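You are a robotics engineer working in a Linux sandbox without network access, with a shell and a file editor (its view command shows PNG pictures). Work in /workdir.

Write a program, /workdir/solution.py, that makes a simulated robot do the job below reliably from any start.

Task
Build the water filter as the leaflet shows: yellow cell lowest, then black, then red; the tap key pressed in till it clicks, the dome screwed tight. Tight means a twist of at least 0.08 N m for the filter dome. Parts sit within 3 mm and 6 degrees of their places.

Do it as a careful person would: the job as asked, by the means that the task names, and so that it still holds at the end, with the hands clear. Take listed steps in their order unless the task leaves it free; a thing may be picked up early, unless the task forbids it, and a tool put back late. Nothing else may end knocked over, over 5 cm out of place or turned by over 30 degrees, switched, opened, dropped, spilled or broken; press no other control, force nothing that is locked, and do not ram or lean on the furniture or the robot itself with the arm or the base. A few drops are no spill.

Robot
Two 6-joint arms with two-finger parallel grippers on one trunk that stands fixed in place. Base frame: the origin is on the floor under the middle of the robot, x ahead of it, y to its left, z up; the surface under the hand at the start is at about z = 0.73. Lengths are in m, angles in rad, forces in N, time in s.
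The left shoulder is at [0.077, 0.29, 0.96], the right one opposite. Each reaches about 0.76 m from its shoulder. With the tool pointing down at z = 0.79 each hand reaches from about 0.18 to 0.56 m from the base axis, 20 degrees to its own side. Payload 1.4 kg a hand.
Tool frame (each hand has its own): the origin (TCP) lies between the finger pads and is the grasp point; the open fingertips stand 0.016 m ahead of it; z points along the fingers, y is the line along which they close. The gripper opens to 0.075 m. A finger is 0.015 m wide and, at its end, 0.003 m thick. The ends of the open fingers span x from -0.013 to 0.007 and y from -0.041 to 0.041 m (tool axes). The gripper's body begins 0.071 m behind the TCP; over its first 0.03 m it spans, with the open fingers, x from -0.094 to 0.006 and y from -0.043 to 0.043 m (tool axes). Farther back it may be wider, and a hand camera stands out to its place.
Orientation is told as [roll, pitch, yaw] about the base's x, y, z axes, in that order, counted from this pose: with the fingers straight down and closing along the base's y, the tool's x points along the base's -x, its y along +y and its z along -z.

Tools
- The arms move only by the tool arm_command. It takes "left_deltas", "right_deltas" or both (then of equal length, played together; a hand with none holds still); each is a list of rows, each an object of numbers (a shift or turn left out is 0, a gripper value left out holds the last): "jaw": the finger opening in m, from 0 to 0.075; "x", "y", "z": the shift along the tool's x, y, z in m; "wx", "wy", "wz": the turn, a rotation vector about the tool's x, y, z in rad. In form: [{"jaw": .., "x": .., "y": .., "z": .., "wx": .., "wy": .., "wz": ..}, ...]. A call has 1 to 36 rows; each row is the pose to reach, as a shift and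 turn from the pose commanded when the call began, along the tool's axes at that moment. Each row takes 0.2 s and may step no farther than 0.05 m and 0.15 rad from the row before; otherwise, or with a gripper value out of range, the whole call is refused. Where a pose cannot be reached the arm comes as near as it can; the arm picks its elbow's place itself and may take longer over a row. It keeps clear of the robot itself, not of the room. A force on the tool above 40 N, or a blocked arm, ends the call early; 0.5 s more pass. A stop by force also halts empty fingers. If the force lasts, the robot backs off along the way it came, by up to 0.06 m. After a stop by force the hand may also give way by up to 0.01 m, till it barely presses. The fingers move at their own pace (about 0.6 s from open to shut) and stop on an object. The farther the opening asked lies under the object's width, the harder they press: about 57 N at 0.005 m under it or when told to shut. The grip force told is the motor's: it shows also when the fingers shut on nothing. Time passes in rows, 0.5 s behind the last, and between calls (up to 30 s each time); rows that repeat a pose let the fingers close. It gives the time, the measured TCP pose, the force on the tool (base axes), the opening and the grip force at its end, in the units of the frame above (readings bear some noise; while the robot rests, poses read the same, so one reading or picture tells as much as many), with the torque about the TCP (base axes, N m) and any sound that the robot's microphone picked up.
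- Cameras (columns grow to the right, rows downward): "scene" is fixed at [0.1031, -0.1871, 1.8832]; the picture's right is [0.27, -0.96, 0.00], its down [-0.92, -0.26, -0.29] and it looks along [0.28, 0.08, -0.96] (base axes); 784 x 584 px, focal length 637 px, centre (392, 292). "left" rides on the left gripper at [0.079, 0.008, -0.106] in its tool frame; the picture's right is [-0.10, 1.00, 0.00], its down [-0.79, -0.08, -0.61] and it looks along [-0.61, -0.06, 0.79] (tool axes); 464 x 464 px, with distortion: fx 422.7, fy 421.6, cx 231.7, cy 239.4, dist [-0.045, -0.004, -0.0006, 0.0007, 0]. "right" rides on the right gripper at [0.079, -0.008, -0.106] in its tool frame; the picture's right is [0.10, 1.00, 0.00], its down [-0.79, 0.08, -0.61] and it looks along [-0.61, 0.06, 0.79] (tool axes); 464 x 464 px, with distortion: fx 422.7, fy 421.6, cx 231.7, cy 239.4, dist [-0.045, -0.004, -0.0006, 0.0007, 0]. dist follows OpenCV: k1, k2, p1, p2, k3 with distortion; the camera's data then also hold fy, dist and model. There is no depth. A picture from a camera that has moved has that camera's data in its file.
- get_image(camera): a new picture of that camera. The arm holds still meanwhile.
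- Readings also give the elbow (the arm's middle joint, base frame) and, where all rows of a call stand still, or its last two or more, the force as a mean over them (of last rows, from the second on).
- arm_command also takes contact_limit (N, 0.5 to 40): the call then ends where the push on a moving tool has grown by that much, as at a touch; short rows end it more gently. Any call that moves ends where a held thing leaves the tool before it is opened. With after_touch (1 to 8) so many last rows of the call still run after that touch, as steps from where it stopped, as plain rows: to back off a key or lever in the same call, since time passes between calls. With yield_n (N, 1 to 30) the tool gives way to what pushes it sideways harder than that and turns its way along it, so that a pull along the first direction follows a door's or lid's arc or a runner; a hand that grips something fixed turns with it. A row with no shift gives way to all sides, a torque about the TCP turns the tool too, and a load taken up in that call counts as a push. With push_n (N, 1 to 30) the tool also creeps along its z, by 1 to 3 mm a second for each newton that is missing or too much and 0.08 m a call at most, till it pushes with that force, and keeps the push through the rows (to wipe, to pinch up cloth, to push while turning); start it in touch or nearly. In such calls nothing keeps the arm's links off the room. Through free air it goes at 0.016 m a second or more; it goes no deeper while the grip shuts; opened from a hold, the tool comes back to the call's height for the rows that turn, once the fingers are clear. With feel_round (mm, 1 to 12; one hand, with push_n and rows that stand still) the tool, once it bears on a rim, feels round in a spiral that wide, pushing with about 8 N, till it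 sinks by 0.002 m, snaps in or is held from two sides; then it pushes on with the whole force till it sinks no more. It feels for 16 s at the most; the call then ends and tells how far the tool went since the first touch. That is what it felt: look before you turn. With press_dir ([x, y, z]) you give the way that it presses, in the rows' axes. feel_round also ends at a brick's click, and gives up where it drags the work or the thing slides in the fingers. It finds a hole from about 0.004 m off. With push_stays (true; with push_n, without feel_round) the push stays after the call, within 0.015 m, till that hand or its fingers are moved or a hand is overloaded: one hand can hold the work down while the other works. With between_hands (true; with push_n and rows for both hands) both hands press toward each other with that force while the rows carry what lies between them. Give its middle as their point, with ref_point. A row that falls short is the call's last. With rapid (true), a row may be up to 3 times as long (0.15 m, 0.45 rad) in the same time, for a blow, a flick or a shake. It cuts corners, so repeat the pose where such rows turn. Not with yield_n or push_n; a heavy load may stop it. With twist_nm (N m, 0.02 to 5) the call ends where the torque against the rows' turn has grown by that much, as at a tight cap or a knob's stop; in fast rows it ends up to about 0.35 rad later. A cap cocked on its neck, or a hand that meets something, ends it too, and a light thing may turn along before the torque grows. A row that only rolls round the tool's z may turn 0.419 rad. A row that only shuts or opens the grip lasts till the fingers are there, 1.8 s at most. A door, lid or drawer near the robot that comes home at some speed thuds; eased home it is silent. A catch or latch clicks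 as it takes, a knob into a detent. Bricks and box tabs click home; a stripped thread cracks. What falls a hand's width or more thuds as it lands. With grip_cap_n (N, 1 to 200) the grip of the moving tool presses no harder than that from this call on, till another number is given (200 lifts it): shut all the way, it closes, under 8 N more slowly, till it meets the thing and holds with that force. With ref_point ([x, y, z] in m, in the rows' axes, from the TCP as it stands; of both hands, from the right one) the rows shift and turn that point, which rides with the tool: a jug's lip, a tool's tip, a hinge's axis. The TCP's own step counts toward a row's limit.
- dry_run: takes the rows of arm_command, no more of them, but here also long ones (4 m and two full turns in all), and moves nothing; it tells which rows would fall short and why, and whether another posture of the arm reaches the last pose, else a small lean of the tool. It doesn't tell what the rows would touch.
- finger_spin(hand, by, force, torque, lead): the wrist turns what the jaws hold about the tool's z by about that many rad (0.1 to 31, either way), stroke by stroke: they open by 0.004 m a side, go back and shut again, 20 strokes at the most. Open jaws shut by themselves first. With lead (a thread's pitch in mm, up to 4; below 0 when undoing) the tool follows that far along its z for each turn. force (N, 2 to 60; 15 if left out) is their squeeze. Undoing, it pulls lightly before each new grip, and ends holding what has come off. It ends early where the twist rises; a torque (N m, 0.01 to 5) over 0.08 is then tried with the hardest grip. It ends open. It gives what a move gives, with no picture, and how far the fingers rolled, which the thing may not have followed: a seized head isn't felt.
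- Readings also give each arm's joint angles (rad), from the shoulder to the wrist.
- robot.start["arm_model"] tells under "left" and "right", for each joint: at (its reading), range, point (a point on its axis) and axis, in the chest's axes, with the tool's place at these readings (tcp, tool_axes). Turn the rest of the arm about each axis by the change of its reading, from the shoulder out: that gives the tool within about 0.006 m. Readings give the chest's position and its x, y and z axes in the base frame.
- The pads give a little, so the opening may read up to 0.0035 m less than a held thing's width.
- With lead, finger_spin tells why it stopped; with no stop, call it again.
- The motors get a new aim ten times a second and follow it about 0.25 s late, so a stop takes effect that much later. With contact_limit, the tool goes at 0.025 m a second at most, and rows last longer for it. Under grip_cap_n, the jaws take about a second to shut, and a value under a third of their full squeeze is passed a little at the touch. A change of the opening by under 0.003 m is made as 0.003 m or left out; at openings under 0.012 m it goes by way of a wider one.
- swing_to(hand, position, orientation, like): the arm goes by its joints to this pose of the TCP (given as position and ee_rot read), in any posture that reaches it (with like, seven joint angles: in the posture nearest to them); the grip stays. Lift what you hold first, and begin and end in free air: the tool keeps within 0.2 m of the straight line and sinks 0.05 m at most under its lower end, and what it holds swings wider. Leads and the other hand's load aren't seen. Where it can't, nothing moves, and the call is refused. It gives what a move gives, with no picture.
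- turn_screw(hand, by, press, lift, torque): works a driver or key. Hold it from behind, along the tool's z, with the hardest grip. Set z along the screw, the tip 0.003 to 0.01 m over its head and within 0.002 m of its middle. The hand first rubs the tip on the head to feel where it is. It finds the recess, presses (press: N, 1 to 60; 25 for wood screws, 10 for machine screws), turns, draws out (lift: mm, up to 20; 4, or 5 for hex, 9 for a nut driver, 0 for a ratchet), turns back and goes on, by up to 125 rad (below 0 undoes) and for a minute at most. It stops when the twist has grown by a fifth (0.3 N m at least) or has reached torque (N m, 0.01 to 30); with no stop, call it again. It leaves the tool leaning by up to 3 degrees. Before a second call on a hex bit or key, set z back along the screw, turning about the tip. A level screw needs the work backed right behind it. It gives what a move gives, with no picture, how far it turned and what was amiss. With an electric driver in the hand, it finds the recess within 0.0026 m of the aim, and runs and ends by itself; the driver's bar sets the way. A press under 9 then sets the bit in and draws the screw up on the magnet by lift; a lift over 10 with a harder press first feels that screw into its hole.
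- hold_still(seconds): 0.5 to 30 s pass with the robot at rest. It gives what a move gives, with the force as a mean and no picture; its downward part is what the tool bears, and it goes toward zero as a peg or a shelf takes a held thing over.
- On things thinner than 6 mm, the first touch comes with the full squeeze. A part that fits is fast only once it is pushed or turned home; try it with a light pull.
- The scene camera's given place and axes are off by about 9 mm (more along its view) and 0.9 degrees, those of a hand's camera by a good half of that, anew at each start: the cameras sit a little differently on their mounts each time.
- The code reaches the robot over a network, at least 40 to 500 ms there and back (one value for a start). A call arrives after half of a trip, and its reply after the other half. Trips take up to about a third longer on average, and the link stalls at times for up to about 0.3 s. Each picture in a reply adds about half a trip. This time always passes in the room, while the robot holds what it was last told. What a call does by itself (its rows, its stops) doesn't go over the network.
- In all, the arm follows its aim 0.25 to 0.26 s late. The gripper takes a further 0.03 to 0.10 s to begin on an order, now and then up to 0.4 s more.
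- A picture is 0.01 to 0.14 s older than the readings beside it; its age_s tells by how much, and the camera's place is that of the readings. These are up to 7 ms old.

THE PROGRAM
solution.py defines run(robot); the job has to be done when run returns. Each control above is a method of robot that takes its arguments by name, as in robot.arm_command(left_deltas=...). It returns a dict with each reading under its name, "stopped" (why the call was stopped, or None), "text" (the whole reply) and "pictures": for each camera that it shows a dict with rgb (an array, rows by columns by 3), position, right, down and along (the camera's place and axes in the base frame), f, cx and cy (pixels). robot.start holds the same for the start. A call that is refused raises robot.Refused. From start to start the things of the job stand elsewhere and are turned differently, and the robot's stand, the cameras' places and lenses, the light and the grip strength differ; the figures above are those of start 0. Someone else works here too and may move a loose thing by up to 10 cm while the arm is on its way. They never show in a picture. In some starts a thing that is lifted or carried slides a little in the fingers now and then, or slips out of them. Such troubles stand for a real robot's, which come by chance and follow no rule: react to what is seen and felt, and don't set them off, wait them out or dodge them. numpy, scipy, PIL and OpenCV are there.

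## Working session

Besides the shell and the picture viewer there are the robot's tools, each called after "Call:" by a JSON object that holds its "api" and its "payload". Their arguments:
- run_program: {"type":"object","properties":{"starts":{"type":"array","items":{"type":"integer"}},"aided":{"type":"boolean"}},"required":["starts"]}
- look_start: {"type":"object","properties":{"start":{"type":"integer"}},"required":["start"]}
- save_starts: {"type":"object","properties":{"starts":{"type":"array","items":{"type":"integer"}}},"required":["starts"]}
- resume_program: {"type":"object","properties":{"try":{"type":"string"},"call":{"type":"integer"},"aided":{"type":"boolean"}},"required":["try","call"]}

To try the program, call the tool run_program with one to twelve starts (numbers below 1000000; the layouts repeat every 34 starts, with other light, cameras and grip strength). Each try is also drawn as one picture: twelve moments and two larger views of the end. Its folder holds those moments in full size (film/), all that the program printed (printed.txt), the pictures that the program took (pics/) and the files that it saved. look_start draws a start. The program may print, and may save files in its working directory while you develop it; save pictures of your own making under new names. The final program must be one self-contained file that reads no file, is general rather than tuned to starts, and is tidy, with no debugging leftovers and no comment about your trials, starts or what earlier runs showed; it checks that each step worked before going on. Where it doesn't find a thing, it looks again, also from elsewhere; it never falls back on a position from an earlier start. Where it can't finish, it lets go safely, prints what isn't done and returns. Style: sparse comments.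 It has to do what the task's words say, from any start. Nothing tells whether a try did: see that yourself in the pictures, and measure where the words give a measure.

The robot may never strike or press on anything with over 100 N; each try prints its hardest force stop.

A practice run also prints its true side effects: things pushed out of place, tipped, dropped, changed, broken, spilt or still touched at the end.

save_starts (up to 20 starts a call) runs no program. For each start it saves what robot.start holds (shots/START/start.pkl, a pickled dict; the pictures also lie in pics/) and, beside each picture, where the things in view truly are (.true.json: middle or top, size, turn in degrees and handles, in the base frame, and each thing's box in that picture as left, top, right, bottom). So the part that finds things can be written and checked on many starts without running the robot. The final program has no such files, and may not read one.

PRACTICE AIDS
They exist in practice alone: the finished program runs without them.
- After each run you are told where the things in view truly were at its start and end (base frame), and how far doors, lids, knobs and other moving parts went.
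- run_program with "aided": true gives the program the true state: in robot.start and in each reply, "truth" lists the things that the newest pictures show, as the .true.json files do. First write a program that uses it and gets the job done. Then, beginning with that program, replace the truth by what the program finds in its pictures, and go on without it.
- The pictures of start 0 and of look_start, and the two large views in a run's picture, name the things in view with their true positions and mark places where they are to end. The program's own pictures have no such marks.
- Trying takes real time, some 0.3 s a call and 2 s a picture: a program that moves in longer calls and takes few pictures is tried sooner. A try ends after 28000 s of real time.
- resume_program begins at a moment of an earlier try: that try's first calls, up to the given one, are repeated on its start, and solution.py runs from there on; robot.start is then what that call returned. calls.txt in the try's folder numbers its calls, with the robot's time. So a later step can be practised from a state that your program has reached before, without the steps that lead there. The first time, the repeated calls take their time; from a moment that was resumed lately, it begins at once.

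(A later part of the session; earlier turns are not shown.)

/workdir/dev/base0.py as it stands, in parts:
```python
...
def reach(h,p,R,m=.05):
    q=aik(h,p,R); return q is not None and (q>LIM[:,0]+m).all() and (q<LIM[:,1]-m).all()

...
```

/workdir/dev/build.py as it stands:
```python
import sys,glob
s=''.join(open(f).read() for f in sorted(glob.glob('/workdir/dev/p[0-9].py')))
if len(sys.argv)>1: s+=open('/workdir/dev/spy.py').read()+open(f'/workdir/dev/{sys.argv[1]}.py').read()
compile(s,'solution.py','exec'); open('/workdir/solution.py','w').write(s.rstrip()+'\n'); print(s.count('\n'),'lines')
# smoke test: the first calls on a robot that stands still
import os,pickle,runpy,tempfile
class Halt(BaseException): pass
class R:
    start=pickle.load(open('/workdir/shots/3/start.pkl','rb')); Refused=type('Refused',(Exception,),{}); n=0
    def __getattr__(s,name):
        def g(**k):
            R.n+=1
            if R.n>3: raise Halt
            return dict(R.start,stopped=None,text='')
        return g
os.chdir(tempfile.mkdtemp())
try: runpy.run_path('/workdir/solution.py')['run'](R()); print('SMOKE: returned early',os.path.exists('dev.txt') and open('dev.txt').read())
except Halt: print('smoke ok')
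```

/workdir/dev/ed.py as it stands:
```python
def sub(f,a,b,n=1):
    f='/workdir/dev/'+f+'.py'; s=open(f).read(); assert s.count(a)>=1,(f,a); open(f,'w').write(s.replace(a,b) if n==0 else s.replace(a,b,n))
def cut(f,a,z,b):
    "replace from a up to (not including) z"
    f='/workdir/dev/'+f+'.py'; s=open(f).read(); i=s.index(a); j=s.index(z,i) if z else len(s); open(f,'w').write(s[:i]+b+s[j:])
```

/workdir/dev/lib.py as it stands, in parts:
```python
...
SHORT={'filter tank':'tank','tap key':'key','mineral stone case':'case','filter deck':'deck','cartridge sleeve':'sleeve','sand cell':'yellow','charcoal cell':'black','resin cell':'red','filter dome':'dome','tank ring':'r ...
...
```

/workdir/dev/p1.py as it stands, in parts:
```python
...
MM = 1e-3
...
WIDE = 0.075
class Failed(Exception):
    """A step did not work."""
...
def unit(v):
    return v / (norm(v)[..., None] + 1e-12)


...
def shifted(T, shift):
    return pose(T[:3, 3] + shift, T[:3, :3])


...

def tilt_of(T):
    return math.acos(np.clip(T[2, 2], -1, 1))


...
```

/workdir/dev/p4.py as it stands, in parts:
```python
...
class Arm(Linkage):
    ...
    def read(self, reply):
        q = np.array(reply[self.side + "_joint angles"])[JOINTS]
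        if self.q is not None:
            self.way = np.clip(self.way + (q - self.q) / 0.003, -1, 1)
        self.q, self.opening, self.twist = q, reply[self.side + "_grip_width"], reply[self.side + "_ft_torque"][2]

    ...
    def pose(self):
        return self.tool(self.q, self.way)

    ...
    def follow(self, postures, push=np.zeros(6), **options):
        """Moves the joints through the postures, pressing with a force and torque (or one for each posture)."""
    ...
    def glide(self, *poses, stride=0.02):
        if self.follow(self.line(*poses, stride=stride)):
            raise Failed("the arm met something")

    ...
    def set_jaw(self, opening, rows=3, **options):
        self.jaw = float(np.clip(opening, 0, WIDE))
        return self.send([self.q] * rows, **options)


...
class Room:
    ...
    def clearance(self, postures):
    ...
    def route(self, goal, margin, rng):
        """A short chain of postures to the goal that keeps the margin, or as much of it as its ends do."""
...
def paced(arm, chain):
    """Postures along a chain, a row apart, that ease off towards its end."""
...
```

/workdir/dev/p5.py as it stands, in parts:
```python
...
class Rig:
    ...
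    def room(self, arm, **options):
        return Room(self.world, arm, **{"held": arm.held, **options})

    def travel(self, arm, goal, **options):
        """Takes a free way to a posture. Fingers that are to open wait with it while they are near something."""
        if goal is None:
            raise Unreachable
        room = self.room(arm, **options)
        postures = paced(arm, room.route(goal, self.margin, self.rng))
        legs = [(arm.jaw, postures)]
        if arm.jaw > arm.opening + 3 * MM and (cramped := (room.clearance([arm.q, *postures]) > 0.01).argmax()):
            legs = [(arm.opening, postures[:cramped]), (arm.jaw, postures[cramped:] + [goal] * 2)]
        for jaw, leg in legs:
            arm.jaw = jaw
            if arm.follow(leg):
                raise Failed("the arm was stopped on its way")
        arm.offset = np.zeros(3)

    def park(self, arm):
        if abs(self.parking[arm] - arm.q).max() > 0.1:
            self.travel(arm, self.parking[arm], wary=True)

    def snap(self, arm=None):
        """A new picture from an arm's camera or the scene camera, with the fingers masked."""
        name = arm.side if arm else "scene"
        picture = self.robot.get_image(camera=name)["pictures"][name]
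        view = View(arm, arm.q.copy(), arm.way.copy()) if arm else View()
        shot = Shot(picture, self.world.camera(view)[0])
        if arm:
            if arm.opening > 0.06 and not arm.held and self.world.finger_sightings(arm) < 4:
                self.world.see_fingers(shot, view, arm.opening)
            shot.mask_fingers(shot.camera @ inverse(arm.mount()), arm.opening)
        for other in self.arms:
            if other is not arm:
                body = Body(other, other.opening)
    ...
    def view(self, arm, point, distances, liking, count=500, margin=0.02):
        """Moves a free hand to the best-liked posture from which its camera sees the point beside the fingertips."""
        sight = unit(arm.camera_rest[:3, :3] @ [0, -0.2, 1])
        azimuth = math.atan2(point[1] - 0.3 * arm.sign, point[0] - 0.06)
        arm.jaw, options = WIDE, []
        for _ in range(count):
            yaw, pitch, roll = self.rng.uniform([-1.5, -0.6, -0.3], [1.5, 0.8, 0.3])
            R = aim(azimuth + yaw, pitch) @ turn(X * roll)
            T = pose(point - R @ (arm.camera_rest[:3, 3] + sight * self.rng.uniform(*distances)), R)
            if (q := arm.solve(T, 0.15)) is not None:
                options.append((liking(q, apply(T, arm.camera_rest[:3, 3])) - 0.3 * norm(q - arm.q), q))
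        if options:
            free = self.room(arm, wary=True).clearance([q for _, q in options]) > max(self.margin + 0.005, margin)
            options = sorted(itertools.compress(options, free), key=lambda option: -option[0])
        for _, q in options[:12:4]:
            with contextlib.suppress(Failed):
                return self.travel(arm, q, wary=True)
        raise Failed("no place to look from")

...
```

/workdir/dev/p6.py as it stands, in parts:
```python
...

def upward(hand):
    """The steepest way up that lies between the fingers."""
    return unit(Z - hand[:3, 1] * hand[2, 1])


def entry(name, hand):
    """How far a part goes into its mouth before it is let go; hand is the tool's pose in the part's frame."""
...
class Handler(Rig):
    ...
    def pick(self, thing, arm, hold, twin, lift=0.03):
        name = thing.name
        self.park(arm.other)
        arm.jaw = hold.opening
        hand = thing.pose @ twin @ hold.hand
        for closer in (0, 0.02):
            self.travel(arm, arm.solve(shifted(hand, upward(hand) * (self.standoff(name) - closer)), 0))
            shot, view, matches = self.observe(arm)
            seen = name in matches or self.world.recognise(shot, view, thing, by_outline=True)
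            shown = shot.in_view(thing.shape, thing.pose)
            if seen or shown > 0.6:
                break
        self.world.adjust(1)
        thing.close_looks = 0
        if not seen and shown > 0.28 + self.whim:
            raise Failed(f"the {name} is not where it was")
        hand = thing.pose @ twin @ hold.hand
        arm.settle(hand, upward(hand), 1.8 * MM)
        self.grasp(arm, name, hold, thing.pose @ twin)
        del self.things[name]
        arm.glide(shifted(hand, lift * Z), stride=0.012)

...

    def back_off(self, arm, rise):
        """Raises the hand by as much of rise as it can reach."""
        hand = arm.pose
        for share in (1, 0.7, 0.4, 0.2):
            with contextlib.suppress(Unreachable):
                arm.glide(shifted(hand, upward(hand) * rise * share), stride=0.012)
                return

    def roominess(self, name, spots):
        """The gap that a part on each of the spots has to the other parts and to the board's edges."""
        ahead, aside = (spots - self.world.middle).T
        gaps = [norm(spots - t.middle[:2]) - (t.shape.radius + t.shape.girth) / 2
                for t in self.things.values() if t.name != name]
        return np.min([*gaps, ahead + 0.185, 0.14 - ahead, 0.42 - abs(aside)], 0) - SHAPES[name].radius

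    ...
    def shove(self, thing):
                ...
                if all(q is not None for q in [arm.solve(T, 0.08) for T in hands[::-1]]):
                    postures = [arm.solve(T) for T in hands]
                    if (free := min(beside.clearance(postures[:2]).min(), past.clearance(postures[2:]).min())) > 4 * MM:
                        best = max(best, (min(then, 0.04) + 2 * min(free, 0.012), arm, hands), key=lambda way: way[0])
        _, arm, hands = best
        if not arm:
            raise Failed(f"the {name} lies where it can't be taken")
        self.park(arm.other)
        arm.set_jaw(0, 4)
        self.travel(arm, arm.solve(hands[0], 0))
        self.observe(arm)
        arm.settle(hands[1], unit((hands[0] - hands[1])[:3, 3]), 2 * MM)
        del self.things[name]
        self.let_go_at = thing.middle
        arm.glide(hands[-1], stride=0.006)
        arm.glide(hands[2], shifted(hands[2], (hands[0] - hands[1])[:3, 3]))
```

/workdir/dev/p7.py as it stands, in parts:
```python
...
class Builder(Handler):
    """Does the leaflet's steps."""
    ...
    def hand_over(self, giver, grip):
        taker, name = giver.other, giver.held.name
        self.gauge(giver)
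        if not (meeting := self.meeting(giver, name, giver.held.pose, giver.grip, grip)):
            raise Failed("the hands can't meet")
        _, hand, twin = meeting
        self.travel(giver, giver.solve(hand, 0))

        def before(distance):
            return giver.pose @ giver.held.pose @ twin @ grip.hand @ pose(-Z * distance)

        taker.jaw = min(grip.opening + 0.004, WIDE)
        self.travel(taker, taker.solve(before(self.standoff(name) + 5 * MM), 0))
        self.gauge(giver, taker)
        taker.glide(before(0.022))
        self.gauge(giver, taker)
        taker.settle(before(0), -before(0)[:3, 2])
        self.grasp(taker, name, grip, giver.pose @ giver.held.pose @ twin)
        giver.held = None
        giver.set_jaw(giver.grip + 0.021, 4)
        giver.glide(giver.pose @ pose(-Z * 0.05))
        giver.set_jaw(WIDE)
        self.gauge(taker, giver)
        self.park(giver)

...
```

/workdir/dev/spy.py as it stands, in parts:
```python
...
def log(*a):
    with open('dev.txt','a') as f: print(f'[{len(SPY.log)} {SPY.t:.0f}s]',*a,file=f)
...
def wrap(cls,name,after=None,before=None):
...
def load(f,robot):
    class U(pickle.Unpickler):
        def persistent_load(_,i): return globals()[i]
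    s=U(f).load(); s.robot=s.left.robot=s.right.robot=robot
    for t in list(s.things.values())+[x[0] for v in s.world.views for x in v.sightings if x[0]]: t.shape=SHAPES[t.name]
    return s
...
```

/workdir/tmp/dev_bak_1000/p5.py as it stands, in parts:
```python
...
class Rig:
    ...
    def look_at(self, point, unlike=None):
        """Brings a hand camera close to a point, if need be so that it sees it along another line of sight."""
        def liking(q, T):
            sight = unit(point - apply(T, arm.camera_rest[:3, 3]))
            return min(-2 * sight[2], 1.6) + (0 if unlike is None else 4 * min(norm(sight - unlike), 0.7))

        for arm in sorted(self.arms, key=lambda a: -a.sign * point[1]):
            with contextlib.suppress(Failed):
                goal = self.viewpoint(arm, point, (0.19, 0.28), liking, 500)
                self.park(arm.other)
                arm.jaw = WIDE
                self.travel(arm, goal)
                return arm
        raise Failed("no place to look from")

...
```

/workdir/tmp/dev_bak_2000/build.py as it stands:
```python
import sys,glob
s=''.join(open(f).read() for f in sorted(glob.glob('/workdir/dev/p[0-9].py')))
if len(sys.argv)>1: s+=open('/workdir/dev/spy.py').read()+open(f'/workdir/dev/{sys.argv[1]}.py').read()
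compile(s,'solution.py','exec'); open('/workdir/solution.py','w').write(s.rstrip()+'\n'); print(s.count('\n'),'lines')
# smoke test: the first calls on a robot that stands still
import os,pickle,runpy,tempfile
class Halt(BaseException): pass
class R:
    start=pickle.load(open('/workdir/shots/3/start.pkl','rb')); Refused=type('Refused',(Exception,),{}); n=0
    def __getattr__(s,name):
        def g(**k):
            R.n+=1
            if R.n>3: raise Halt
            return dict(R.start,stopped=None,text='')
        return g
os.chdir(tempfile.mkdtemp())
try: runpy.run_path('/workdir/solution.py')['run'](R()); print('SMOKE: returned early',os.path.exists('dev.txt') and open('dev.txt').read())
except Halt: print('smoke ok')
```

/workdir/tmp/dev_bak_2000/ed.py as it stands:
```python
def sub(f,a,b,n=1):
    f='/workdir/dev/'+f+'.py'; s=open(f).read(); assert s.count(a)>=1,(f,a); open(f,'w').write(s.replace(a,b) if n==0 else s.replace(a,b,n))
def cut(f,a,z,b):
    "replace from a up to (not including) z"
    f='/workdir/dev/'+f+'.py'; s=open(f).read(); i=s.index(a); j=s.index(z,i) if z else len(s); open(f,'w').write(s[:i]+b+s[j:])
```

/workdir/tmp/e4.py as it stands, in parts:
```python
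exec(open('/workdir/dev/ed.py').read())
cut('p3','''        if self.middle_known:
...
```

View /workdir/tmp/s.png

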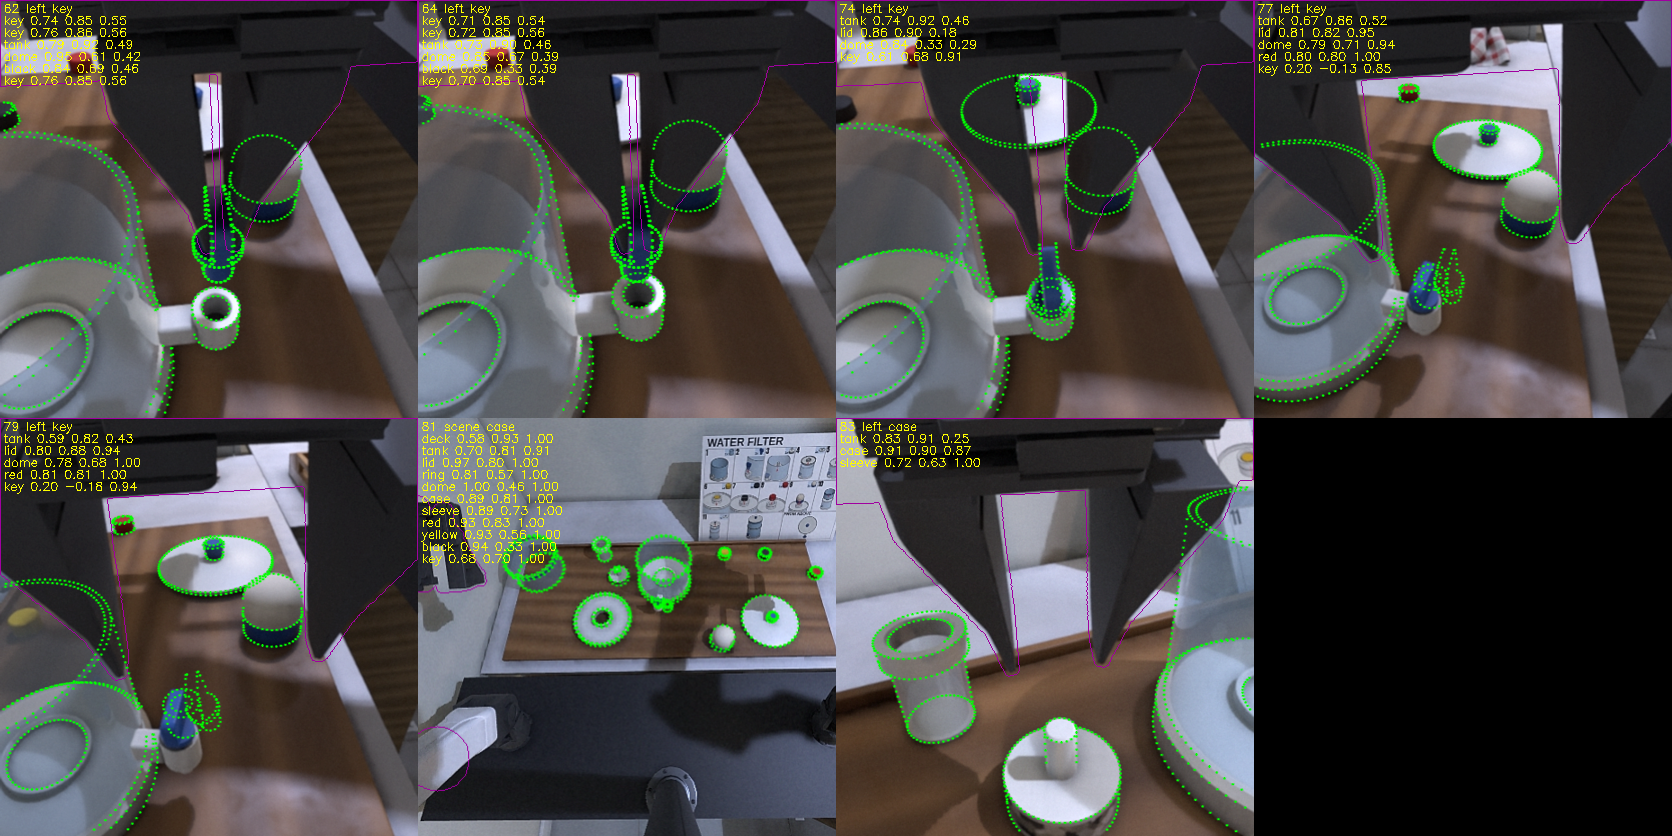

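```bash
cd /workdir; grep -n "\.jaw\b" dev/p[4-7].py; python - <<'E'
exec(open('/workdir/dev/ed.py').read())
cut('p5','    def travel(self, arm, goal','    def park(self, arm):','''    def travel(self, arm, goal, **options):
        """Takes a free way to a posture."""
        if goal is None:
            raise Unreachable
        if arm.follow(paced(arm, self.room(arm, **options).route(goal, self.margin, self.rng))):
            raise Failed("the arm was stopped on its way")
        arm.offset = np.zeros(3)

    def back_off(self, arm, rise):
        """Raises the hand by as much of rise as it can reach."""
        hand = arm.pose
        for share in (1, 0.7, 0.4, 0.2):
            with contextlib.suppress(Unreachable):
                arm.glide(shifted(hand, upward(hand) * rise * share), stride=0.012)
                return

    def spread(self, arm, opening):
        """Sets empty fingers to an opening, after raising them to where they have room to move."""
        if abs(opening - arm.opening) < 2 * MM:
            arm.jaw = opening
            return
        sweep = [self.room(arm, opening=o, alone=True) for o in np.linspace(arm.opening, opening, 9)]
        for _ in range(4):
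            free = [room.clearance([arm.q])[0] for room in sweep]
            if min(free) > min(0.008, free[0] - 0.5 * MM) and (min(free) > 0.008 or np.ptp(free) < 0.5 * MM):
                arm.set_jaw(opening, 4)
                return
            self.back_off(arm, 0.025)
        raise Failed("the fingers have no room to open")

''')
sub('p5',"            if min(free) > min(0.008, free[0] - 0.5 * MM) and (min(free) > 0.008 or np.ptp(free) < 0.5 * MM):","            if min(free) > 0.008 or np.ptp(free) < 0.1 * MM:")
sub('p5',"        arm.jaw, options = WIDE, []\n","        self.spread(arm, WIDE)\n        options = []\n")
cut('p6','    def back_off(self, arm, rise):','    def roominess','')
sub('p6','''def upward(hand):
    """The steepest way up that lies between the fingers."""
    return unit(Z - hand[:3, 1] * hand[2, 1])


''','')
sub('p1','''def tilt_of(T):''','''def upward(hand):
    """The steepest way up that lies between the fingers."""
    return unit(Z - hand[:3, 1] * hand[2, 1])


def tilt_of(T):''')
sub('p6',"        arm.jaw = hold.opening\n","        self.spread(arm, hold.opening)\n")
sub('p6',"        arm.set_jaw(0, 4)\n","        self.spread(arm, 0)\n")
sub('p7',"        taker.jaw = min(grip.opening + 0.004, WIDE)\n","        self.spread(taker, min(grip.opening + 0.004, WIDE))\n")
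sub('p7',"        arm.jaw = WIDE\n","        self.spread(arm, WIDE)\n")
E
grep -n "\.jaw\b\|spread" dev/p[3-7].py; sed -n 28,66p dev/p5.py
```

```text
dev/p4.py:25:        self.held, self.grip, self.jaw, self.other, self.heard = None, 0, WIDE, None, ""
dev/p4.py:52:            rows = [dict(zip(("x", "y", "z", "wx", "wy", "wz"), step), jaw=self.jaw) for step in steps]
dev/p4.py:105:        self.jaw = float(np.clip(opening, 0, WIDE))
dev/p4.py:153:        self.arm, self.body = arm, Body(arm, max(arm.opening, arm.jaw) if opening is None else opening, held)
dev/p5.py:42:        legs = [(arm.jaw, postures)]
dev/p5.py:43:        if arm.jaw > arm.opening + 3 * MM and (cramped := (room.clearance([arm.q, *postures]) > 0.01).argmax()):
dev/p5.py:44:            legs = [(arm.opening, postures[:cramped]), (arm.jaw, postures[cramped:] + [goal] * 2)]
dev/p5.py:46:            arm.jaw = jaw
dev/p5.py:81:        arm.jaw, options = WIDE, []
dev/p6.py:142:        arm.jaw = hold.opening
dev/p7.py:123:        taker.jaw = min(grip.opening + 0.004, WIDE)
dev/p7.py:266:                if not arm.held and arm.jaw < 0.02:
dev/p7.py:362:        arm.jaw = WIDE
dev/p3.py:26:        self.spread = self.doubt = doubt
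dev/p3.py:102:        firmness = J.T @ np.linalg.inv(thing.spread)
dev/p3.py:118:            for slot, (spread, astray) in zip(self.slots.values(), priors):
dev/p3.py:119:                H[slot, slot], b[slot] = 1 / spread ** 2, astray / spread ** 2
dev/p3.py:260:        doubt = self.seeming_doubt(view, pose(ahead)) + (ANYHOW if anyhow else usual_spread(name))
dev/p3.py:283:        thing = self.things[name] = Thing(name, T, ANYHOW if anyhow else usual_spread(name))
dev/p3.py:298:def usual_spread(name):
dev/p4.py:25:        self.held, self.grip, self.jaw, self.other, self.heard = None, 0, WIDE, None, ""
dev/p4.py:52:            rows = [dict(zip(("x", "y", "z", "wx", "wy", "wz"), step), jaw=self.jaw) for step in steps]
dev/p4.py:105:        self.jaw = float(np.clip(opening, 0, WIDE))
dev/p4.py:153:        self.arm, self.body = arm, Body(arm, max(arm.opening, arm.jaw) if opening is None else opening, held)
dev/p4.py:207:        for spread in (0.15, 0.25, 0.15, 0.35, 0.25, 0.5, 0.7):
dev/p4.py:210:            more += rng.normal(size=(70, 6)) * spread * [0.6, 1, 1, 1, 0.6, 0.6]
dev/p4.py:211:            more = np.clip(more + [0, -0.6 * spread, 0, 0, 0, 0], self.arm.LOW + 0.1, self.arm.HIGH - 0.1)
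dev/p4.py:213:            before, cost = cost, cdist(nodes * lengths, nodes * lengths) ** (1 + spread) + 0.02
dev/p5.py:52:    def spread(self, arm, opening):
dev/p5.py:55:            arm.jaw = opening
dev/p5.py:96:        self.spread(arm, WIDE)
dev/p6.py:137:        self.spread(arm, hold.opening)
dev/p6.py:282:        self.spread(arm, 0)
dev/p7.py:123:        self.spread(taker, min(grip.opening + 0.004, WIDE))
dev/p7.py:266:                if not arm.held and arm.jaw < 0.02:
dev/p7.py:362:        self.spread(arm, WIDE)
        balls = room.body.centres(postures) - eye
        passing = (balls ** 2).sum(2)[..., None] - (balls @ unit(top - eye).T) ** 2
        hidden = (passing < (room.body.radii[:, None] + 0.02) ** 2).any(1)
        return postures[np.argmin(hidden.mean(1) + 0.025 * norm(postures - ready))]

    def room(self, arm, **options):
        return Room(self.world, arm, **{"held": arm.held, **options})

    def travel(self, arm, goal, **options):
        """Takes a free way to a posture."""
        if goal is None:
            raise Unreachable
        if arm.follow(paced(arm, self.room(arm, **options).route(goal, self.margin, self.rng))):
            raise Failed("the arm was stopped on its way")
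        arm.offset = np.zeros(3)

    def back_off(self, arm, rise):
        """Raises the hand by as much of rise as it can reach."""
        hand = arm.pose
        for share in (1, 0.7, 0.4, 0.2):
            with contextlib.suppress(Unreachable):
                arm.glide(shifted(hand, upward(hand) * rise * share), stride=0.012)
                return

    def spread(self, arm, opening):
        """Sets empty fingers to an opening, after raising them to where they have room to move."""
        if abs(opening - arm.opening) < 2 * MM:
            arm.jaw = opening
            return
        sweep = [self.room(arm, opening=o, alone=True) for o in np.linspace(arm.opening, opening, 9)]
        for _ in range(4):
            free = [room.clearance([arm.q])[0] for room in sweep]
            if min(free) > 0.008 or np.ptp(free) < 0.1 * MM:
                arm.set_jaw(opening, 4)
                return
            self.back_off(arm, 0.025)
        raise Failed("the fingers have no room to open")

    def park(self, arm):
```

```bash
cd /workdir; sed -i 's/self\.spread(\(arm\|taker\),/self.set_fingers(\1,/; s/def spread(self, arm, opening)/def set_fingers(self, arm, opening)/' dev/p5.py dev/p6.py dev/p7.py; grep -n set_fingers dev/p*.py; cat dev/x7.py; cat > dev/x12.py <<'E'

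# ======== test: the first look at each seated part is disbelieved, so the hand must open next to the stack
_sits=Builder.sits; _mc=Builder.mouth_is_clear; DONE=set()
def _s2(s,n):
    if n not in DONE: DONE.add(n); return False
    return _sits(s,n)
Builder.sits=_s2
def _m2(s,shot):
    k=len(s.built)
    if k not in DONE: DONE.add(k); return False
    return _mc(s,shot)
Builder.mouth_is_clear=_m2
wrap(Builder,'set_fingers',lambda s,r,c,a,o:a.pose[2,3]-c>.005 and log('  rose %.0f to open'%((a.pose[2,3]-c)*1e3),a.side),before=lambda s,a,o:a.pose[2,3])
E
python dev/build.py x12
```

```text
dev/p5.py:52:    def set_fingers(self, arm, opening):
dev/p5.py:96:        self.set_fingers(arm, WIDE)
dev/p6.py:137:        self.set_fingers(arm, hold.opening)
dev/p6.py:282:        self.set_fingers(arm, 0)
dev/p7.py:123:        self.set_fingers(taker, min(grip.opening + 0.004, WIDE))
dev/p7.py:362:        self.set_fingers(arm, WIDE)

2289 lines
cpu 25
smoke ok
```

Call:
{"api": "run_program", "payload": {"starts": [407,408,409,410,411,412,413,414], "aided": true}}

```text
start 407: the program ran to its end; ended at 792 s after 425 calls; force stops 0; side effects: none; picture: runs/029_start407/film.png
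truly, at the start (base frame, m): mineral stone case middle [0.47, 0.14, 0.765], turned -90.0 degrees; filter deck middle [0.335, 0.175, 0.755], turned -90.0 degrees; cartridge sleeve middle [0.548, 0.189, 0.774], turned -58.0 degrees; sand cell middle [0.541, -0.174, 0.752], turned -157.0 degrees; charcoal cell middle [0.537, -0.294, 0.752], turned -169.0 degrees; resin cell middle [0.468, -0.428, 0.752], turned 93.0 degrees; tank ring middle [0.498, 0.378, 0.784], turned 153.0 degrees; tank lid middle [0.324, -0.271, 0.761], turned -176.0 degrees; tap key middle [0.285, -0.083, 0.752], turned 8.0 degrees; filter dome middle [0.272, -0.138, 0.771], turned 83.0 degrees; filter tank middle [0.411, 0.0, 0.804], turned -90.0 degrees; teak board middle [0.41, 0.0, 0.742], turned -90.0 degrees
truly, at the end (base frame, m): mineral stone case middle [0.43, -0.001, 0.787], turned -105.0 degrees; filter deck middle [0.431, 0.0, 0.872], turned -103.0 degrees; tank ring middle [0.43, -0.001, 0.914], turned 95.0 degrees; tank lid middle [0.431, -0.001, 0.968], turned -177.0 degrees; tap key middle [0.33, -0.001, 0.804], turned 90.0 degrees; filter dome middle [0.431, 0.0, 0.907], turned 26.0 degrees; filter leaflet middle [0.691, -0.31, 0.863], turned -90.0 degrees
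cpu 133

start 408: the program ran to its end; ended at 754 s after 421 calls; force stops 0; side effects: none; picture: runs/029_start408/film.png
truly, at the start (base frame, m): mineral stone case middle [0.52, 0.14, 0.765], turned -90.0 degrees; filter deck middle [0.385, 0.175, 0.755], turned -90.0 degrees; cartridge sleeve middle [0.303, -0.02, 0.774], turned 49.0 degrees; sand cell middle [0.319, -0.194, 0.752], turned -147.0 degrees; charcoal cell middle [0.585, -0.145, 0.752], turned 146.0 degrees; resin cell middle [0.581, -0.255, 0.752], turned -18.0 degrees; tank ring middle [0.385, 0.363, 0.784], turned -84.0 degrees; tank lid middle [0.452, -0.419, 0.761], turned -134.0 degrees; tap key middle [0.365, -0.25, 0.752], turned -9.0 degrees; filter dome middle [0.489, -0.141, 0.771], turned 179.0 degrees; filter tank middle [0.461, 0.0, 0.804], turned -90.0 degrees; teak board middle [0.46, 0.0, 0.742], turned -90.0 degrees; red checked towel middle [0.424, -0.737, 0.751], its own corners [[0.417, -0.645, 0.731], [0.355, -0.778, 0.731], [0.43, -0.826, 0.741], [0.454, -0.665, 0.731]], 25% lying open; wooden tray middle [-0.02, -0.615, 0.741], turned 0.0 degrees
truly, at the end (base frame, m): mineral stone case middle [0.48, 0.001, 0.787], turned -105.0 degrees; filter deck middle [0.48, 0.001, 0.872], turned -136.0 degrees; tank ring middle [0.479, 0.001, 0.914], turned -162.0 degrees; tank lid middle [0.479, 0.001, 0.968], turned -89.0 degrees; tap key middle [0.38, 0.0, 0.804], turned 89.0 degrees; filter dome middle [0.48, 0.001, 0.907], turned 60.0 degrees; wooden tray middle [-0.02, -0.615, 0.741], turned 0.0 degrees; red checked towel middle [0.424, -0.737, 0.751], its own corners [[0.417, -0.645, 0.731], [0.355, -0.778, 0.731], [0.43, -0.826, 0.741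], [0.454, -0.665, 0.731]], 25% lying open
cpu 129

start 409: the program ran to its end; ended at 947 s after 459 calls; force stops 0; side effects: none; picture: runs/029_start409/film.png
truly, at the start (base frame, m): mineral stone case middle [0.47, 0.19, 0.765], turned -90.0 degrees; filter deck middle [0.335, 0.225, 0.755], turned -90.0 degrees; cartridge sleeve middle [0.545, 0.203, 0.774], turned 81.0 degrees; sand cell middle [0.433, -0.078, 0.752], turned -163.0 degrees; charcoal cell middle [0.515, -0.223, 0.752], turned -48.0 degrees; resin cell middle [0.518, -0.097, 0.752], turned -12.0 degrees; tank ring middle [0.376, 0.431, 0.784], turned 148.0 degrees; tank lid middle [0.31, -0.276, 0.761], turned 74.0 degrees; tap key middle [0.519, -0.382, 0.748], turned 7.0 degrees; filter dome middle [0.271, -0.046, 0.771], turned 85.0 degrees; filter tank middle [0.411, 0.05, 0.804], turned -90.0 degrees; teak board middle [0.41, 0.05, 0.742], turned -90.0 degrees; red checked towel middle [0.374, -0.687, 0.751], its own corners [[0.367, -0.595, 0.731], [0.305, -0.728, 0.731], [0.38, -0.776, 0.741], [0.404, -0.615, 0.731]], 25% lying open
truly, at the end (base frame, m): mineral stone case middle [0.429, 0.05, 0.787], turned -106.0 degrees; filter deck middle [0.43, 0.05, 0.872], turned -121.0 degrees; tank ring middle [0.429, 0.051, 0.914], turned 87.0 degrees; tank lid middle [0.429, 0.051, 0.968], turned 74.0 degrees; tap key middle [0.33, 0.05, 0.804], turned 90.0 degrees; filter dome middle [0.43, 0.05, 0.907], turned -7.0 degrees; red checked towel middle [0.374, -0.687, 0.751], its own corners [[0.367, -0.595, 0.731], [0.305, -0.728, 0.731], [0.38, -0.776, 0.741], [0.404, -0.615, 0.731]], 25% lying open
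the case slipped out of the fingers; trying again
the deck slipped out of the fingers; trying again
cpu 254

start 410: the program ran to its end; ended at 843 s after 461 calls; force stops 0; side effects: none; picture: runs/029_start410/film.png
truly, at the start (base frame, m): mineral stone case middle [0.475, 0.24, 0.765], turned -102.0 degrees; filter deck middle [0.335, 0.175, 0.755], turned -90.0 degrees; cartridge sleeve middle [0.557, 0.212, 0.774], turned 142.0 degrees; sand cell middle [0.264, -0.164, 0.752], turned 72.0 degrees; charcoal cell middle [0.518, -0.164, 0.752], turned -82.0 degrees; resin cell middle [0.301, -0.104, 0.752], turned -4.0 degrees; tank ring middle [0.387, 0.392, 0.784], turned 76.0 degrees; tank lid middle [0.312, -0.31, 0.761], turned -46.0 degrees; tap key middle [0.554, 0.058, 0.752], turned 6.0 degrees; filter dome middle [0.546, -0.364, 0.771], turned 171.0 degrees; filter tank middle [0.411, 0.0, 0.804], turned -90.0 degrees; teak board middle [0.41, 0.0, 0.742], turned -90.0 degrees
truly, at the end (base frame, m): mineral stone case middle [0.43, 0.001, 0.787], turned -133.0 degrees; filter deck middle [0.43, 0.001, 0.872], turned -103.0 degrees; tank ring middle [0.429, 0.001, 0.914], turned 19.0 degrees; tank lid middle [0.43, 0.001, 0.968], turned 44.0 degrees; tap key middle [0.33, 0.0, 0.804], turned 90.0 degrees; filter dome middle [0.43, 0.001, 0.907], turned 159.0 degrees; filter tank middle [0.411, 0.0, 0.804], turned -90.0 degrees; teak board middle [0.41, 0.0, 0.742], turned -90.0 degrees
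the deck slipped out of the fingers; trying again
cpu 146

start 411: the program ran to its end; ended at 826 s after 439 calls; force stops 0; side effects: none; picture: runs/029_start411/film.png
truly, at the start (base frame, m): mineral stone case middle [0.52, 0.14, 0.765], turned -90.0 degrees; filter deck middle [0.336, 0.205, 0.755], turned 82.0 degrees; cartridge sleeve middle [0.566, 0.245, 0.774], turned 75.0 degrees; sand cell middle [0.552, -0.368, 0.752], turned 95.0 degrees; charcoal cell middle [0.555, -0.185, 0.752], turned 149.0 degrees; resin cell middle [0.612, -0.308, 0.752], turned 95.0 degrees; tank ring middle [0.418, 0.414, 0.784], turned 72.0 degrees; tank lid middle [0.332, -0.393, 0.761], turned -133.0 degrees; tap key middle [0.548, -0.259, 0.752], turned 86.0 degrees; filter dome middle [0.308, -0.117, 0.771], turned -113.0 degrees; filter tank middle [0.461, 0.0, 0.804], turned -90.0 degrees; teak board middle [0.46, 0.0, 0.742], turned -90.0 degrees; red checked towel middle [0.424, -0.737, 0.751], its own corners [[0.417, -0.645, 0.731], [0.355, -0.778, 0.731], [0.431, -0.826, 0.741], [0.454, -0.665, 0.731]], 25% lying open
truly, at the end (base frame, m): mineral stone case middle [0.479, -0.001, 0.787], turned -105.0 degrees; filter deck middle [0.481, 0.001, 0.872], turned 57.0 degrees; tank ring middle [0.48, 0.0, 0.914], turned 28.0 degrees; tank lid middle [0.48, 0.0, 0.968], turned -57.0 degrees; tap key middle [0.38, 0.0, 0.804], turned 90.0 degrees; filter dome middle [0.481, 0.001, 0.907], turned 161.0 degrees
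the case does not sit right; trying again
cpu 129

start 412: the program ran to its end; ended at 907 s after 465 calls; force stops 0; side effects: none; picture: runs/029_start412/film.png
truly, at the start (base frame, m): mineral stone case middle [0.647, 0.216, 0.765], turned 102.0 degrees; filter deck middle [0.403, 0.282, 0.755], turned -32.0 degrees; cartridge sleeve middle [0.555, 0.178, 0.774], turned -93.0 degrees; sand cell middle [0.579, -0.36, 0.752], turned 97.0 degrees; charcoal cell middle [0.336, 0.09, 0.752], turned -169.0 degrees; resin cell middle [0.63, -0.197, 0.752], turned 22.0 degrees; tank ring middle [0.608, 0.411, 0.784], turned -109.0 degrees; tank lid middle [0.472, -0.323, 0.761], turned -93.0 degrees; tap key middle [0.557, -0.198, 0.752], turned 14.0 degrees; filter dome middle [0.397, -0.125, 0.771], turned -164.0 degrees; filter tank middle [0.511, 0.05, 0.804], turned -90.0 degrees; teak board middle [0.51, 0.05, 0.742], turned -90.0 degrees; red checked towel middle [0.474, -0.687, 0.751], its own corners [[0.467, -0.595, 0.731], [0.405, -0.728, 0.731], [0.48, -0.776, 0.741], [0.504, -0.615, 0.731]], 25% lying open
truly, at the end (base frame, m): mineral stone case middle [0.53, 0.05, 0.787], turned 86.0 degrees; filter deck middle [0.531, 0.05, 0.872], turned -79.0 degrees; tank ring middle [0.531, 0.05, 0.914], turned -158.0 degrees; tank lid middle [0.531, 0.05, 0.968], turned -63.0 degrees; tap key middle [0.431, 0.05, 0.804], turned 91.0 degrees; filter dome middle [0.531, 0.05, 0.907], turned -174.0 degrees; red checked towel middle [0.474, -0.687, 0.751], its own corners [[0.467, -0.595, 0.731], [0.405, -0.728, 0.731], [0.48, -0.776, 0.741], [0.504, -0.615, 0.731]], 25% lying open
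the dome is not where it was; trying again
cpu 183

start 413: the program ran to its end; ended at 801 s after 429 calls; force stops 0; side effects: none; picture: runs/029_start413/film.png
truly, at the start (base frame, m): mineral stone case middle [0.518, 0.148, 0.765], turned 8.0 degrees; filter deck middle [0.385, 0.175, 0.755], turned -90.0 degrees; cartridge sleeve middle [0.602, 0.232, 0.774], turned 145.0 degrees; sand cell middle [0.32, -0.096, 0.752], turned 4.0 degrees; charcoal cell middle [0.32, -0.039, 0.752], turned 86.0 degrees; resin cell middle [0.484, -0.418, 0.752], turned -98.0 degrees; tank ring middle [0.38, 0.389, 0.784], turned 115.0 degrees; tank lid middle [0.349, -0.401, 0.761], turned -115.0 degrees; tap key middle [0.551, -0.214, 0.752], turned -74.0 degrees; filter dome middle [0.589, -0.287, 0.771], turned 59.0 degrees; filter tank middle [0.461, 0.0, 0.804], turned -90.0 degrees; teak board middle [0.46, 0.0, 0.742], turned -90.0 degrees; red checked towel middle [0.424, -0.737, 0.751], its own corners [[0.417, -0.645, 0.731], [0.355, -0.778, 0.731], [0.43, -0.826, 0.741], [0.454, -0.665, 0.731]], 25% lying open; wooden tray middle [-0.02, -0.615, 0.741], turned 0.0 degrees
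truly, at the end (base frame, m): mineral stone case middle [0.48, 0.0, 0.787], turned -7.0 degrees; filter deck middle [0.48, 0.001, 0.872], turned -122.0 degrees; tank ring middle [0.479, 0.001, 0.914], turned 71.0 degrees; tank lid middle [0.48, 0.002, 0.968], turned -55.0 degrees; tap key middle [0.38, 0.0, 0.804], turned 90.0 degrees; filter dome middle [0.48, 0.001, 0.907], turned 33.0 degrees
cpu 163

start 414: the program ran to its end; ended at 757 s after 421 calls; force stops 0; side effects: none; picture: runs/029_start414/film.png
truly, at the start (base frame, m): mineral stone case middle [0.547, 0.196, 0.765], turned -162.0 degrees; filter deck middle [0.335, 0.225, 0.755], turned -90.0 degrees; cartridge sleeve middle [0.514, 0.278, 0.774], turned -95.0 degrees; sand cell middle [0.325, -0.107, 0.752], turned 154.0 degrees; charcoal cell middle [0.41, -0.085, 0.752], turned -21.0 degrees; resin cell middle [0.549, -0.215, 0.752], turned 16.0 degrees; tank ring middle [0.484, 0.432, 0.784], turned -41.0 degrees; tank lid middle [0.441, -0.352, 0.761], turned 88.0 degrees; tap key middle [0.506, -0.104, 0.752], turned -14.0 degrees; filter dome middle [0.268, -0.037, 0.771], turned -94.0 degrees; filter tank middle [0.411, 0.05, 0.804], turned -90.0 degrees; teak board middle [0.41, 0.05, 0.742], turned -90.0 degrees; red checked towel middle [0.374, -0.687, 0.751], its own corners [[0.367, -0.595, 0.731], [0.305, -0.728, 0.731], [0.38, -0.776, 0.741], [0.404, -0.615, 0.731]], 25% lying open; filter leaflet middle [0.697, -0.287, 0.863], turned -91.0 degrees
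truly, at the end (base frame, m): mineral stone case middle [0.43, 0.051, 0.787], turned -177.0 degrees; filter deck middle [0.431, 0.05, 0.872], turned -105.0 degrees; tank ring middle [0.431, 0.049, 0.914], turned -83.0 degrees; tank lid middle [0.431, 0.051, 0.968], turned 162.0 degrees; tap key middle [0.33, 0.05, 0.804], turned 89.0 degrees; filter dome middle [0.431, 0.05, 0.907], turned 161.0 degrees; red checked towel middle [0.374, -0.687, 0.751], its own corners [[0.367, -0.595, 0.731], [0.305, -0.728, 0.731], [0.38, -0.776, 0.741], [0.404, -0.615, 0.731]], 25% lying open
cpu 136
```

```bash
cd /workdir; python dev/sumry.py 029; grep -c rose runs/029*/dev.txt; grep -B1 -A12 "== case" runs/029_start411/dev.txt; grep -h "check" runs/029*/dev.txt | grep False
```

```text
## 029_start407 calls 425 tank moved [ 1. -1.] 0.0 key yaw 90.0 OFF [('yellow', [-3.0, -1.0, -0.0], 0)]
## 029_start408 calls 421 tank moved [0. 0.] 0.0 key yaw 89.0 ok 
   ring [371 663s] gauge 1 SLID [ 3.5 -1. -4.1 16.4 -1.1 -5.7]
## 029_start409 calls 459 tank moved [0. 0.] 0.0 key yaw 90.0 ok 
   case [98 304s] [stop] stopped in row 3 (left hand): the held thing left the tool; the commanded pose is now the measured one
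   case [98 304s] FAIL in pick : the case slipped out of the fingers @ ['pick:1624', 'glide:1084', '_follow:2223', 'follow:1073']
   deck [136 367s] [stop] stopped in row 1 (left hand): the held thing left the tool; the commanded pose is now the measured one
   deck [136 367s] FAIL in fit : the deck slipped out of the fingers @ ['fit:2052', 'insert:1950', 'travel:1279', '_follow:2223']
   sleeve [180 446s] gauge 1 SLID [ 0.8 -0.4 -0.3 3.6 29.6 -0.3]
   ring [412 854s] gauge 1 SLID [ -1.8 0.3 1.4 -4.5 -37.9 2.7]
## 029_start410 calls 461 tank moved [0. 0.] 0.0 key yaw 90.0 ok 
   deck [121 236s] [stop] stopped in row 3 (left hand): the held thing left the tool; the commanded pose is now the measured one
   deck [121 236s] FAIL in pick : the deck slipped out of the fingers @ ['pick:1624', 'glide:1084', '_follow:2223', 'follow:1073']
   ring [417 762s] enter lean 0.05 depth 7.7 short 0.3 [-0.7 2.1 15.7 6.1]
## 029_start411 calls 439 tank moved [0. 0.] 0.0 key yaw 90.0 ok 
   case [106 216s] FAIL in fit : the case does not sit right @ ['fit:2056']
## 029_start412 calls 465 tank moved [1. 0.] 0.0 key yaw 91.0 ok 
   dome [245 499s] FAIL in pick : the dome is not where it was @ ['pick:1619']
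   dome [281 586s] enter lean -0.09 depth 13.7 short -0.5 [1.6 0. 3.3 2.7]
   ring [413 805s] gauge 1 SLID [ 1.7 0.1 0.5 -2.7 -7.2 -6.6]
## 029_start413 calls 429 tank moved [0. 0.] 0.0 key yaw 90.0 ok 
## 029_start414 calls 421 tank moved [0. 0.] 0.0 key yaw 89.0 OFF [('yellow', [-2.0, 3.0, -0.0], 0)]
runs/029_start407/dev.txt:1
runs/029_start408/dev.txt:0
runs/029_start409/dev.txt:1
runs/029_start410/dev.txt:1
runs/029_start411/dev.txt:0
runs/029_start412/dev.txt:1
runs/029_start413/dev.txt:0
runs/029_start414/dev.txt:1
[82 172s]  check key True [  0.2   0.   -1.3 -16.    1.3] true ([-100, 0, 0], 0, 90.0)
[82 172s] == case
[91 189s]  pick case left awk 0.38 w 12.6/12.6 [1.4 1.5 7.5]
[98 201s]  enter lean 0 depth 3.5 short -0.5 [-1.6 -1.2  2.1  1.6]
[106 216s]  check case False [-0.3  0.5 -1.   9.  -3.7] true ([-1, 0, -17], 0, -105.0)
[106 216s]   FAIL in fit : the case does not sit right @ ['fit:2056']
[110 225s]  check case True [ -0.1  -0.1  -0.8  -0.4 -17.3] true ([-1, 0, -17], 0, -105.0)
[110 225s] == deck
[118 240s]  pick deck left awk 0.38 w 48.8/48.8 [-1.4 -0.9 -0.3]
[132 266s]  enter lean 0 depth 8.0 short -0.7 [-0.6 -0.4  0.1  3.8]
[138 276s]  check deck True [-0.1  0.8 -0.5  1.1  0.7] true ([-1, 0, 68], 0, 68.0)
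[138 276s] == sleeve
[147 293s]  pick sleeve left awk 0.50 w 47.3/47.3 [ 2.  -0.2 10.3]
[155 308s]  enter lean 0 depth 52.3 short -0.7 [-1.2  1.7  9.   3.9]
[106 216s]  check case False [-0.3  0.5 -1.   9.  -3.7] true ([-1, 0, -17], 0, -105.0)
```

```bash
cd /workdir; cat > tmp/g7.py <<'E'
exec(open('/workdir/dev/lib.py').read())
for run in sys.argv[1:]:
    s,L=pickle.load(open(f'runs/{run}/log.pkl','rb')); last={}; print(run)
    for i,l in enumerate(L):
        T={SHORT[t['name']]:t for t in l.get('truth',[]) if t['name'] in SHORT}
        for n in ('tank','deck','sleeve','yellow','black','red','dome'):
            if n in T and l['tag'] in('yellow','black','red','dome','ring','lid'):
                v=(tuple(T[n]['centre'][:2]),T[n]['tilt'])
                if last.get(n)!=v and abs(T[n]['centre'][0]-.43)<.02 and T[n]['centre'][2]<.91 and T[n]['centre'][2]>.8: print('  ',i,l['tag'],n,T[n]['centre'],T[n]['tilt'],T[n]['yaw'])
                last[n]=v
E
python tmp/g7.py 029_start414 029_start407
```

```text
029_start414
   154 yellow deck [0.429, 0.051, 0.872] 0 -90.0
   154 yellow sleeve [0.429, 0.052, 0.866] 0 -154.0
   157 yellow tank [0.411, 0.05, 0.804] 0 -90.0
   170 yellow yellow [0.429, 0.052, 0.908] 1 154.0
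   172 yellow sleeve [0.429, 0.051, 0.866] 0 -155.0
   172 yellow yellow [0.429, 0.05, 0.901] 1 154.0
   173 yellow sleeve [0.429, 0.052, 0.866] 0 -153.0
   173 yellow yellow [0.429, 0.053, 0.848] 0 165.0
   193 black sleeve [0.428, 0.051, 0.866] 0 -154.0
   193 black yellow [0.428, 0.052, 0.848] 0 164.0
   193 black black [0.428, 0.051, 0.9] 0 -82.0
   194 black sleeve [0.429, 0.052, 0.866] 0 -155.0
   194 black yellow [0.428, 0.053, 0.848] 0 165.0
   194 black black [0.43, 0.052, 0.868] 0 -86.0
   213 red red [0.429, 0.052, 0.906] 0 -14.0
   215 red sleeve [0.428, 0.05, 0.866] 0 -155.0
   215 red black [0.429, 0.051, 0.868] 0 -86.0
   215 red red [0.428, 0.05, 0.901] 1 -15.0
   216 red sleeve [0.429, 0.052, 0.866] 0 -155.0
   216 red black [0.428, 0.051, 0.868] 0 -86.0
   216 red red [0.429, 0.053, 0.888] 0 -21.0
   235 dome sleeve [0.428, 0.051, 0.866] 0 -155.0
   235 dome red [0.428, 0.052, 0.888] 0 -20.0
   236 dome sleeve [0.428, 0.05, 0.866] 0 -156.0
   236 dome red [0.427, 0.051, 0.888] 0 -21.0
   239 dome red [0.428, 0.051, 0.888] 0 -21.0
   240 dome deck [0.431, 0.051, 0.872] 0 -90.0
   240 dome sleeve [0.43, 0.051, 0.866] 0 -155.0
   240 dome red [0.43, 0.05, 0.888] 0 -23.0
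   266 dome deck [0.43, 0.051, 0.873] 0 -90.0
   266 dome red [0.429, 0.051, 0.888] 0 -23.0
   267 dome deck [0.429, 0.051, 0.872] 0 -91.0
   267 dome sleeve [0.429, 0.051, 0.866] 0 -156.0
   267 dome red [0.429, 0.05, 0.888] 0 -24.0
   273 dome deck [0.43, 0.051, 0.873] 0 -91.0
   279 dome sleeve [0.429, 0.05, 0.866] 0 -156.0
   284 dome deck [0.43, 0.05, 0.872] 0 -91.0
   296 dome sleeve [0.43, 0.05, 0.866] 0 -156.0
   310 dome red [0.43, 0.05, 0.888] 0 -24.0
   314 dome red [0.43, 0.049, 0.888] 0 -24.0
   323 dome deck [0.431, 0.05, 0.872] 0 -91.0
   323 dome sleeve [0.43, 0.049, 0.866] 0 -156.0
   323 dome dome [0.431, 0.05, 0.909] 0 39.0
   348 dome sleeve [0.43, 0.05, 0.867] 0 -156.0
   348 dome dome [0.43, 0.05, 0.908] 0 -156.0
   349 dome deck [0.43, 0.05, 0.872] 0 -92.0
   349 dome red [0.429, 0.049, 0.888] 0 -24.0
   350 dome deck [0.431, 0.051, 0.872] 0 -93.0
   350 dome red [0.43, 0.05, 0.888] 0 -26.0
   350 dome dome [0.431, 0.051, 0.907] 0 176.0
   351 dome deck [0.431, 0.05, 0.872] 0 -105.0
   351 dome dome [0.431, 0.05, 0.907] 0 161.0
   376 ring deck [0.43, 0.051, 0.872] 0 -105.0
   376 ring dome [0.43, 0.051, 0.907] 0 161.0
   377 ring deck [0.431, 0.05, 0.872] 0 -105.0
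   377 ring dome [0.431, 0.05, 0.907] 0 161.0
029_start407
   157 yellow deck [0.429, 0.0, 0.872] 0 -90.0
   157 yellow sleeve [0.428, 0.0, 0.866] 0 -73.0
   160 yellow tank [0.411, 0.0, 0.804] 0 -90.0
   173 yellow deck [0.428, 0.0, 0.872] 0 -90.0
   173 yellow yellow [0.427, 0.0, 0.901] 1 -127.0
   174 yellow yellow [0.427, 0.0, 0.848] 0 -127.0
   175 yellow deck [0.429, 0.0, 0.872] 0 -90.0
   193 black black [0.428, -0.001, 0.909] 1 -123.0
   195 black deck [0.428, 0.0, 0.872] 0 -90.0
   195 black sleeve [0.428, -0.001, 0.866] 0 -75.0
   195 black black [0.427, -0.001, 0.901] 1 -124.0
   196 black black [0.427, -0.002, 0.868] 0 -122.0
   215 red red [0.428, 0.0, 0.909] 0 153.0
   219 red red [0.427, -0.001, 0.902] 1 153.0
   220 red black [0.429, -0.001, 0.868] 0 -122.0
   220 red red [0.428, 0.0, 0.888] 0 150.0
   230 dome yellow [0.427, -0.001, 0.848] 0 -129.0
   244 dome deck [0.429, 0.001, 0.872] 0 -90.0
   244 dome sleeve [0.428, 0.001, 0.866] 0 -74.0
   244 dome red [0.428, 0.001, 0.888] 0 152.0
   255 dome deck [0.429, 0.0, 0.872] 0 -90.0
   255 dome sleeve [0.428, 0.0, 0.866] 0 -74.0
   256 dome deck [0.43, 0.0, 0.872] 0 -91.0
   256 dome sleeve [0.429, -0.001, 0.866] 0 -75.0
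   256 dome red [0.429, 0.0, 0.888] 0 151.0
   258 dome deck [0.43, -0.001, 0.872] 0 -91.0
   261 dome red [0.429, -0.001, 0.888] 0 150.0
   271 dome deck [0.431, -0.001, 0.872] 0 -92.0
   271 dome sleeve [0.43, -0.001, 0.866] 0 -76.0
   271 dome red [0.43, -0.001, 0.888] 0 150.0
   295 dome deck [0.431, -0.002, 0.873] 0 -92.0
   295 dome sleeve [0.43, -0.002, 0.867] 0 -76.0
   313 dome tank [0.411, -0.001, 0.804] 0 -90.0
   324 dome red [0.431, -0.001, 0.888] 0 149.0
   325 dome sleeve [0.431, -0.002, 0.866] 0 -76.0
   339 dome sleeve [0.43, -0.002, 0.867] 0 -76.0
   339 dome red [0.431, -0.002, 0.888] 0 149.0
   340 dome sleeve [0.431, -0.002, 0.866] 0 -76.0
   358 dome tank [0.412, -0.001, 0.804] 0 -90.0
   358 dome deck [0.432, -0.001, 0.872] 0 -103.0
   358 dome sleeve [0.431, -0.001, 0.866] 0 -87.0
   358 dome red [0.431, -0.001, 0.888] 0 139.0
   358 dome dome [0.432, -0.001, 0.907] 0 26.0
   383 ring deck [0.431, 0.0, 0.872] 0 -103.0
   383 ring dome [0.431, 0.0, 0.907] 0 26.0
```

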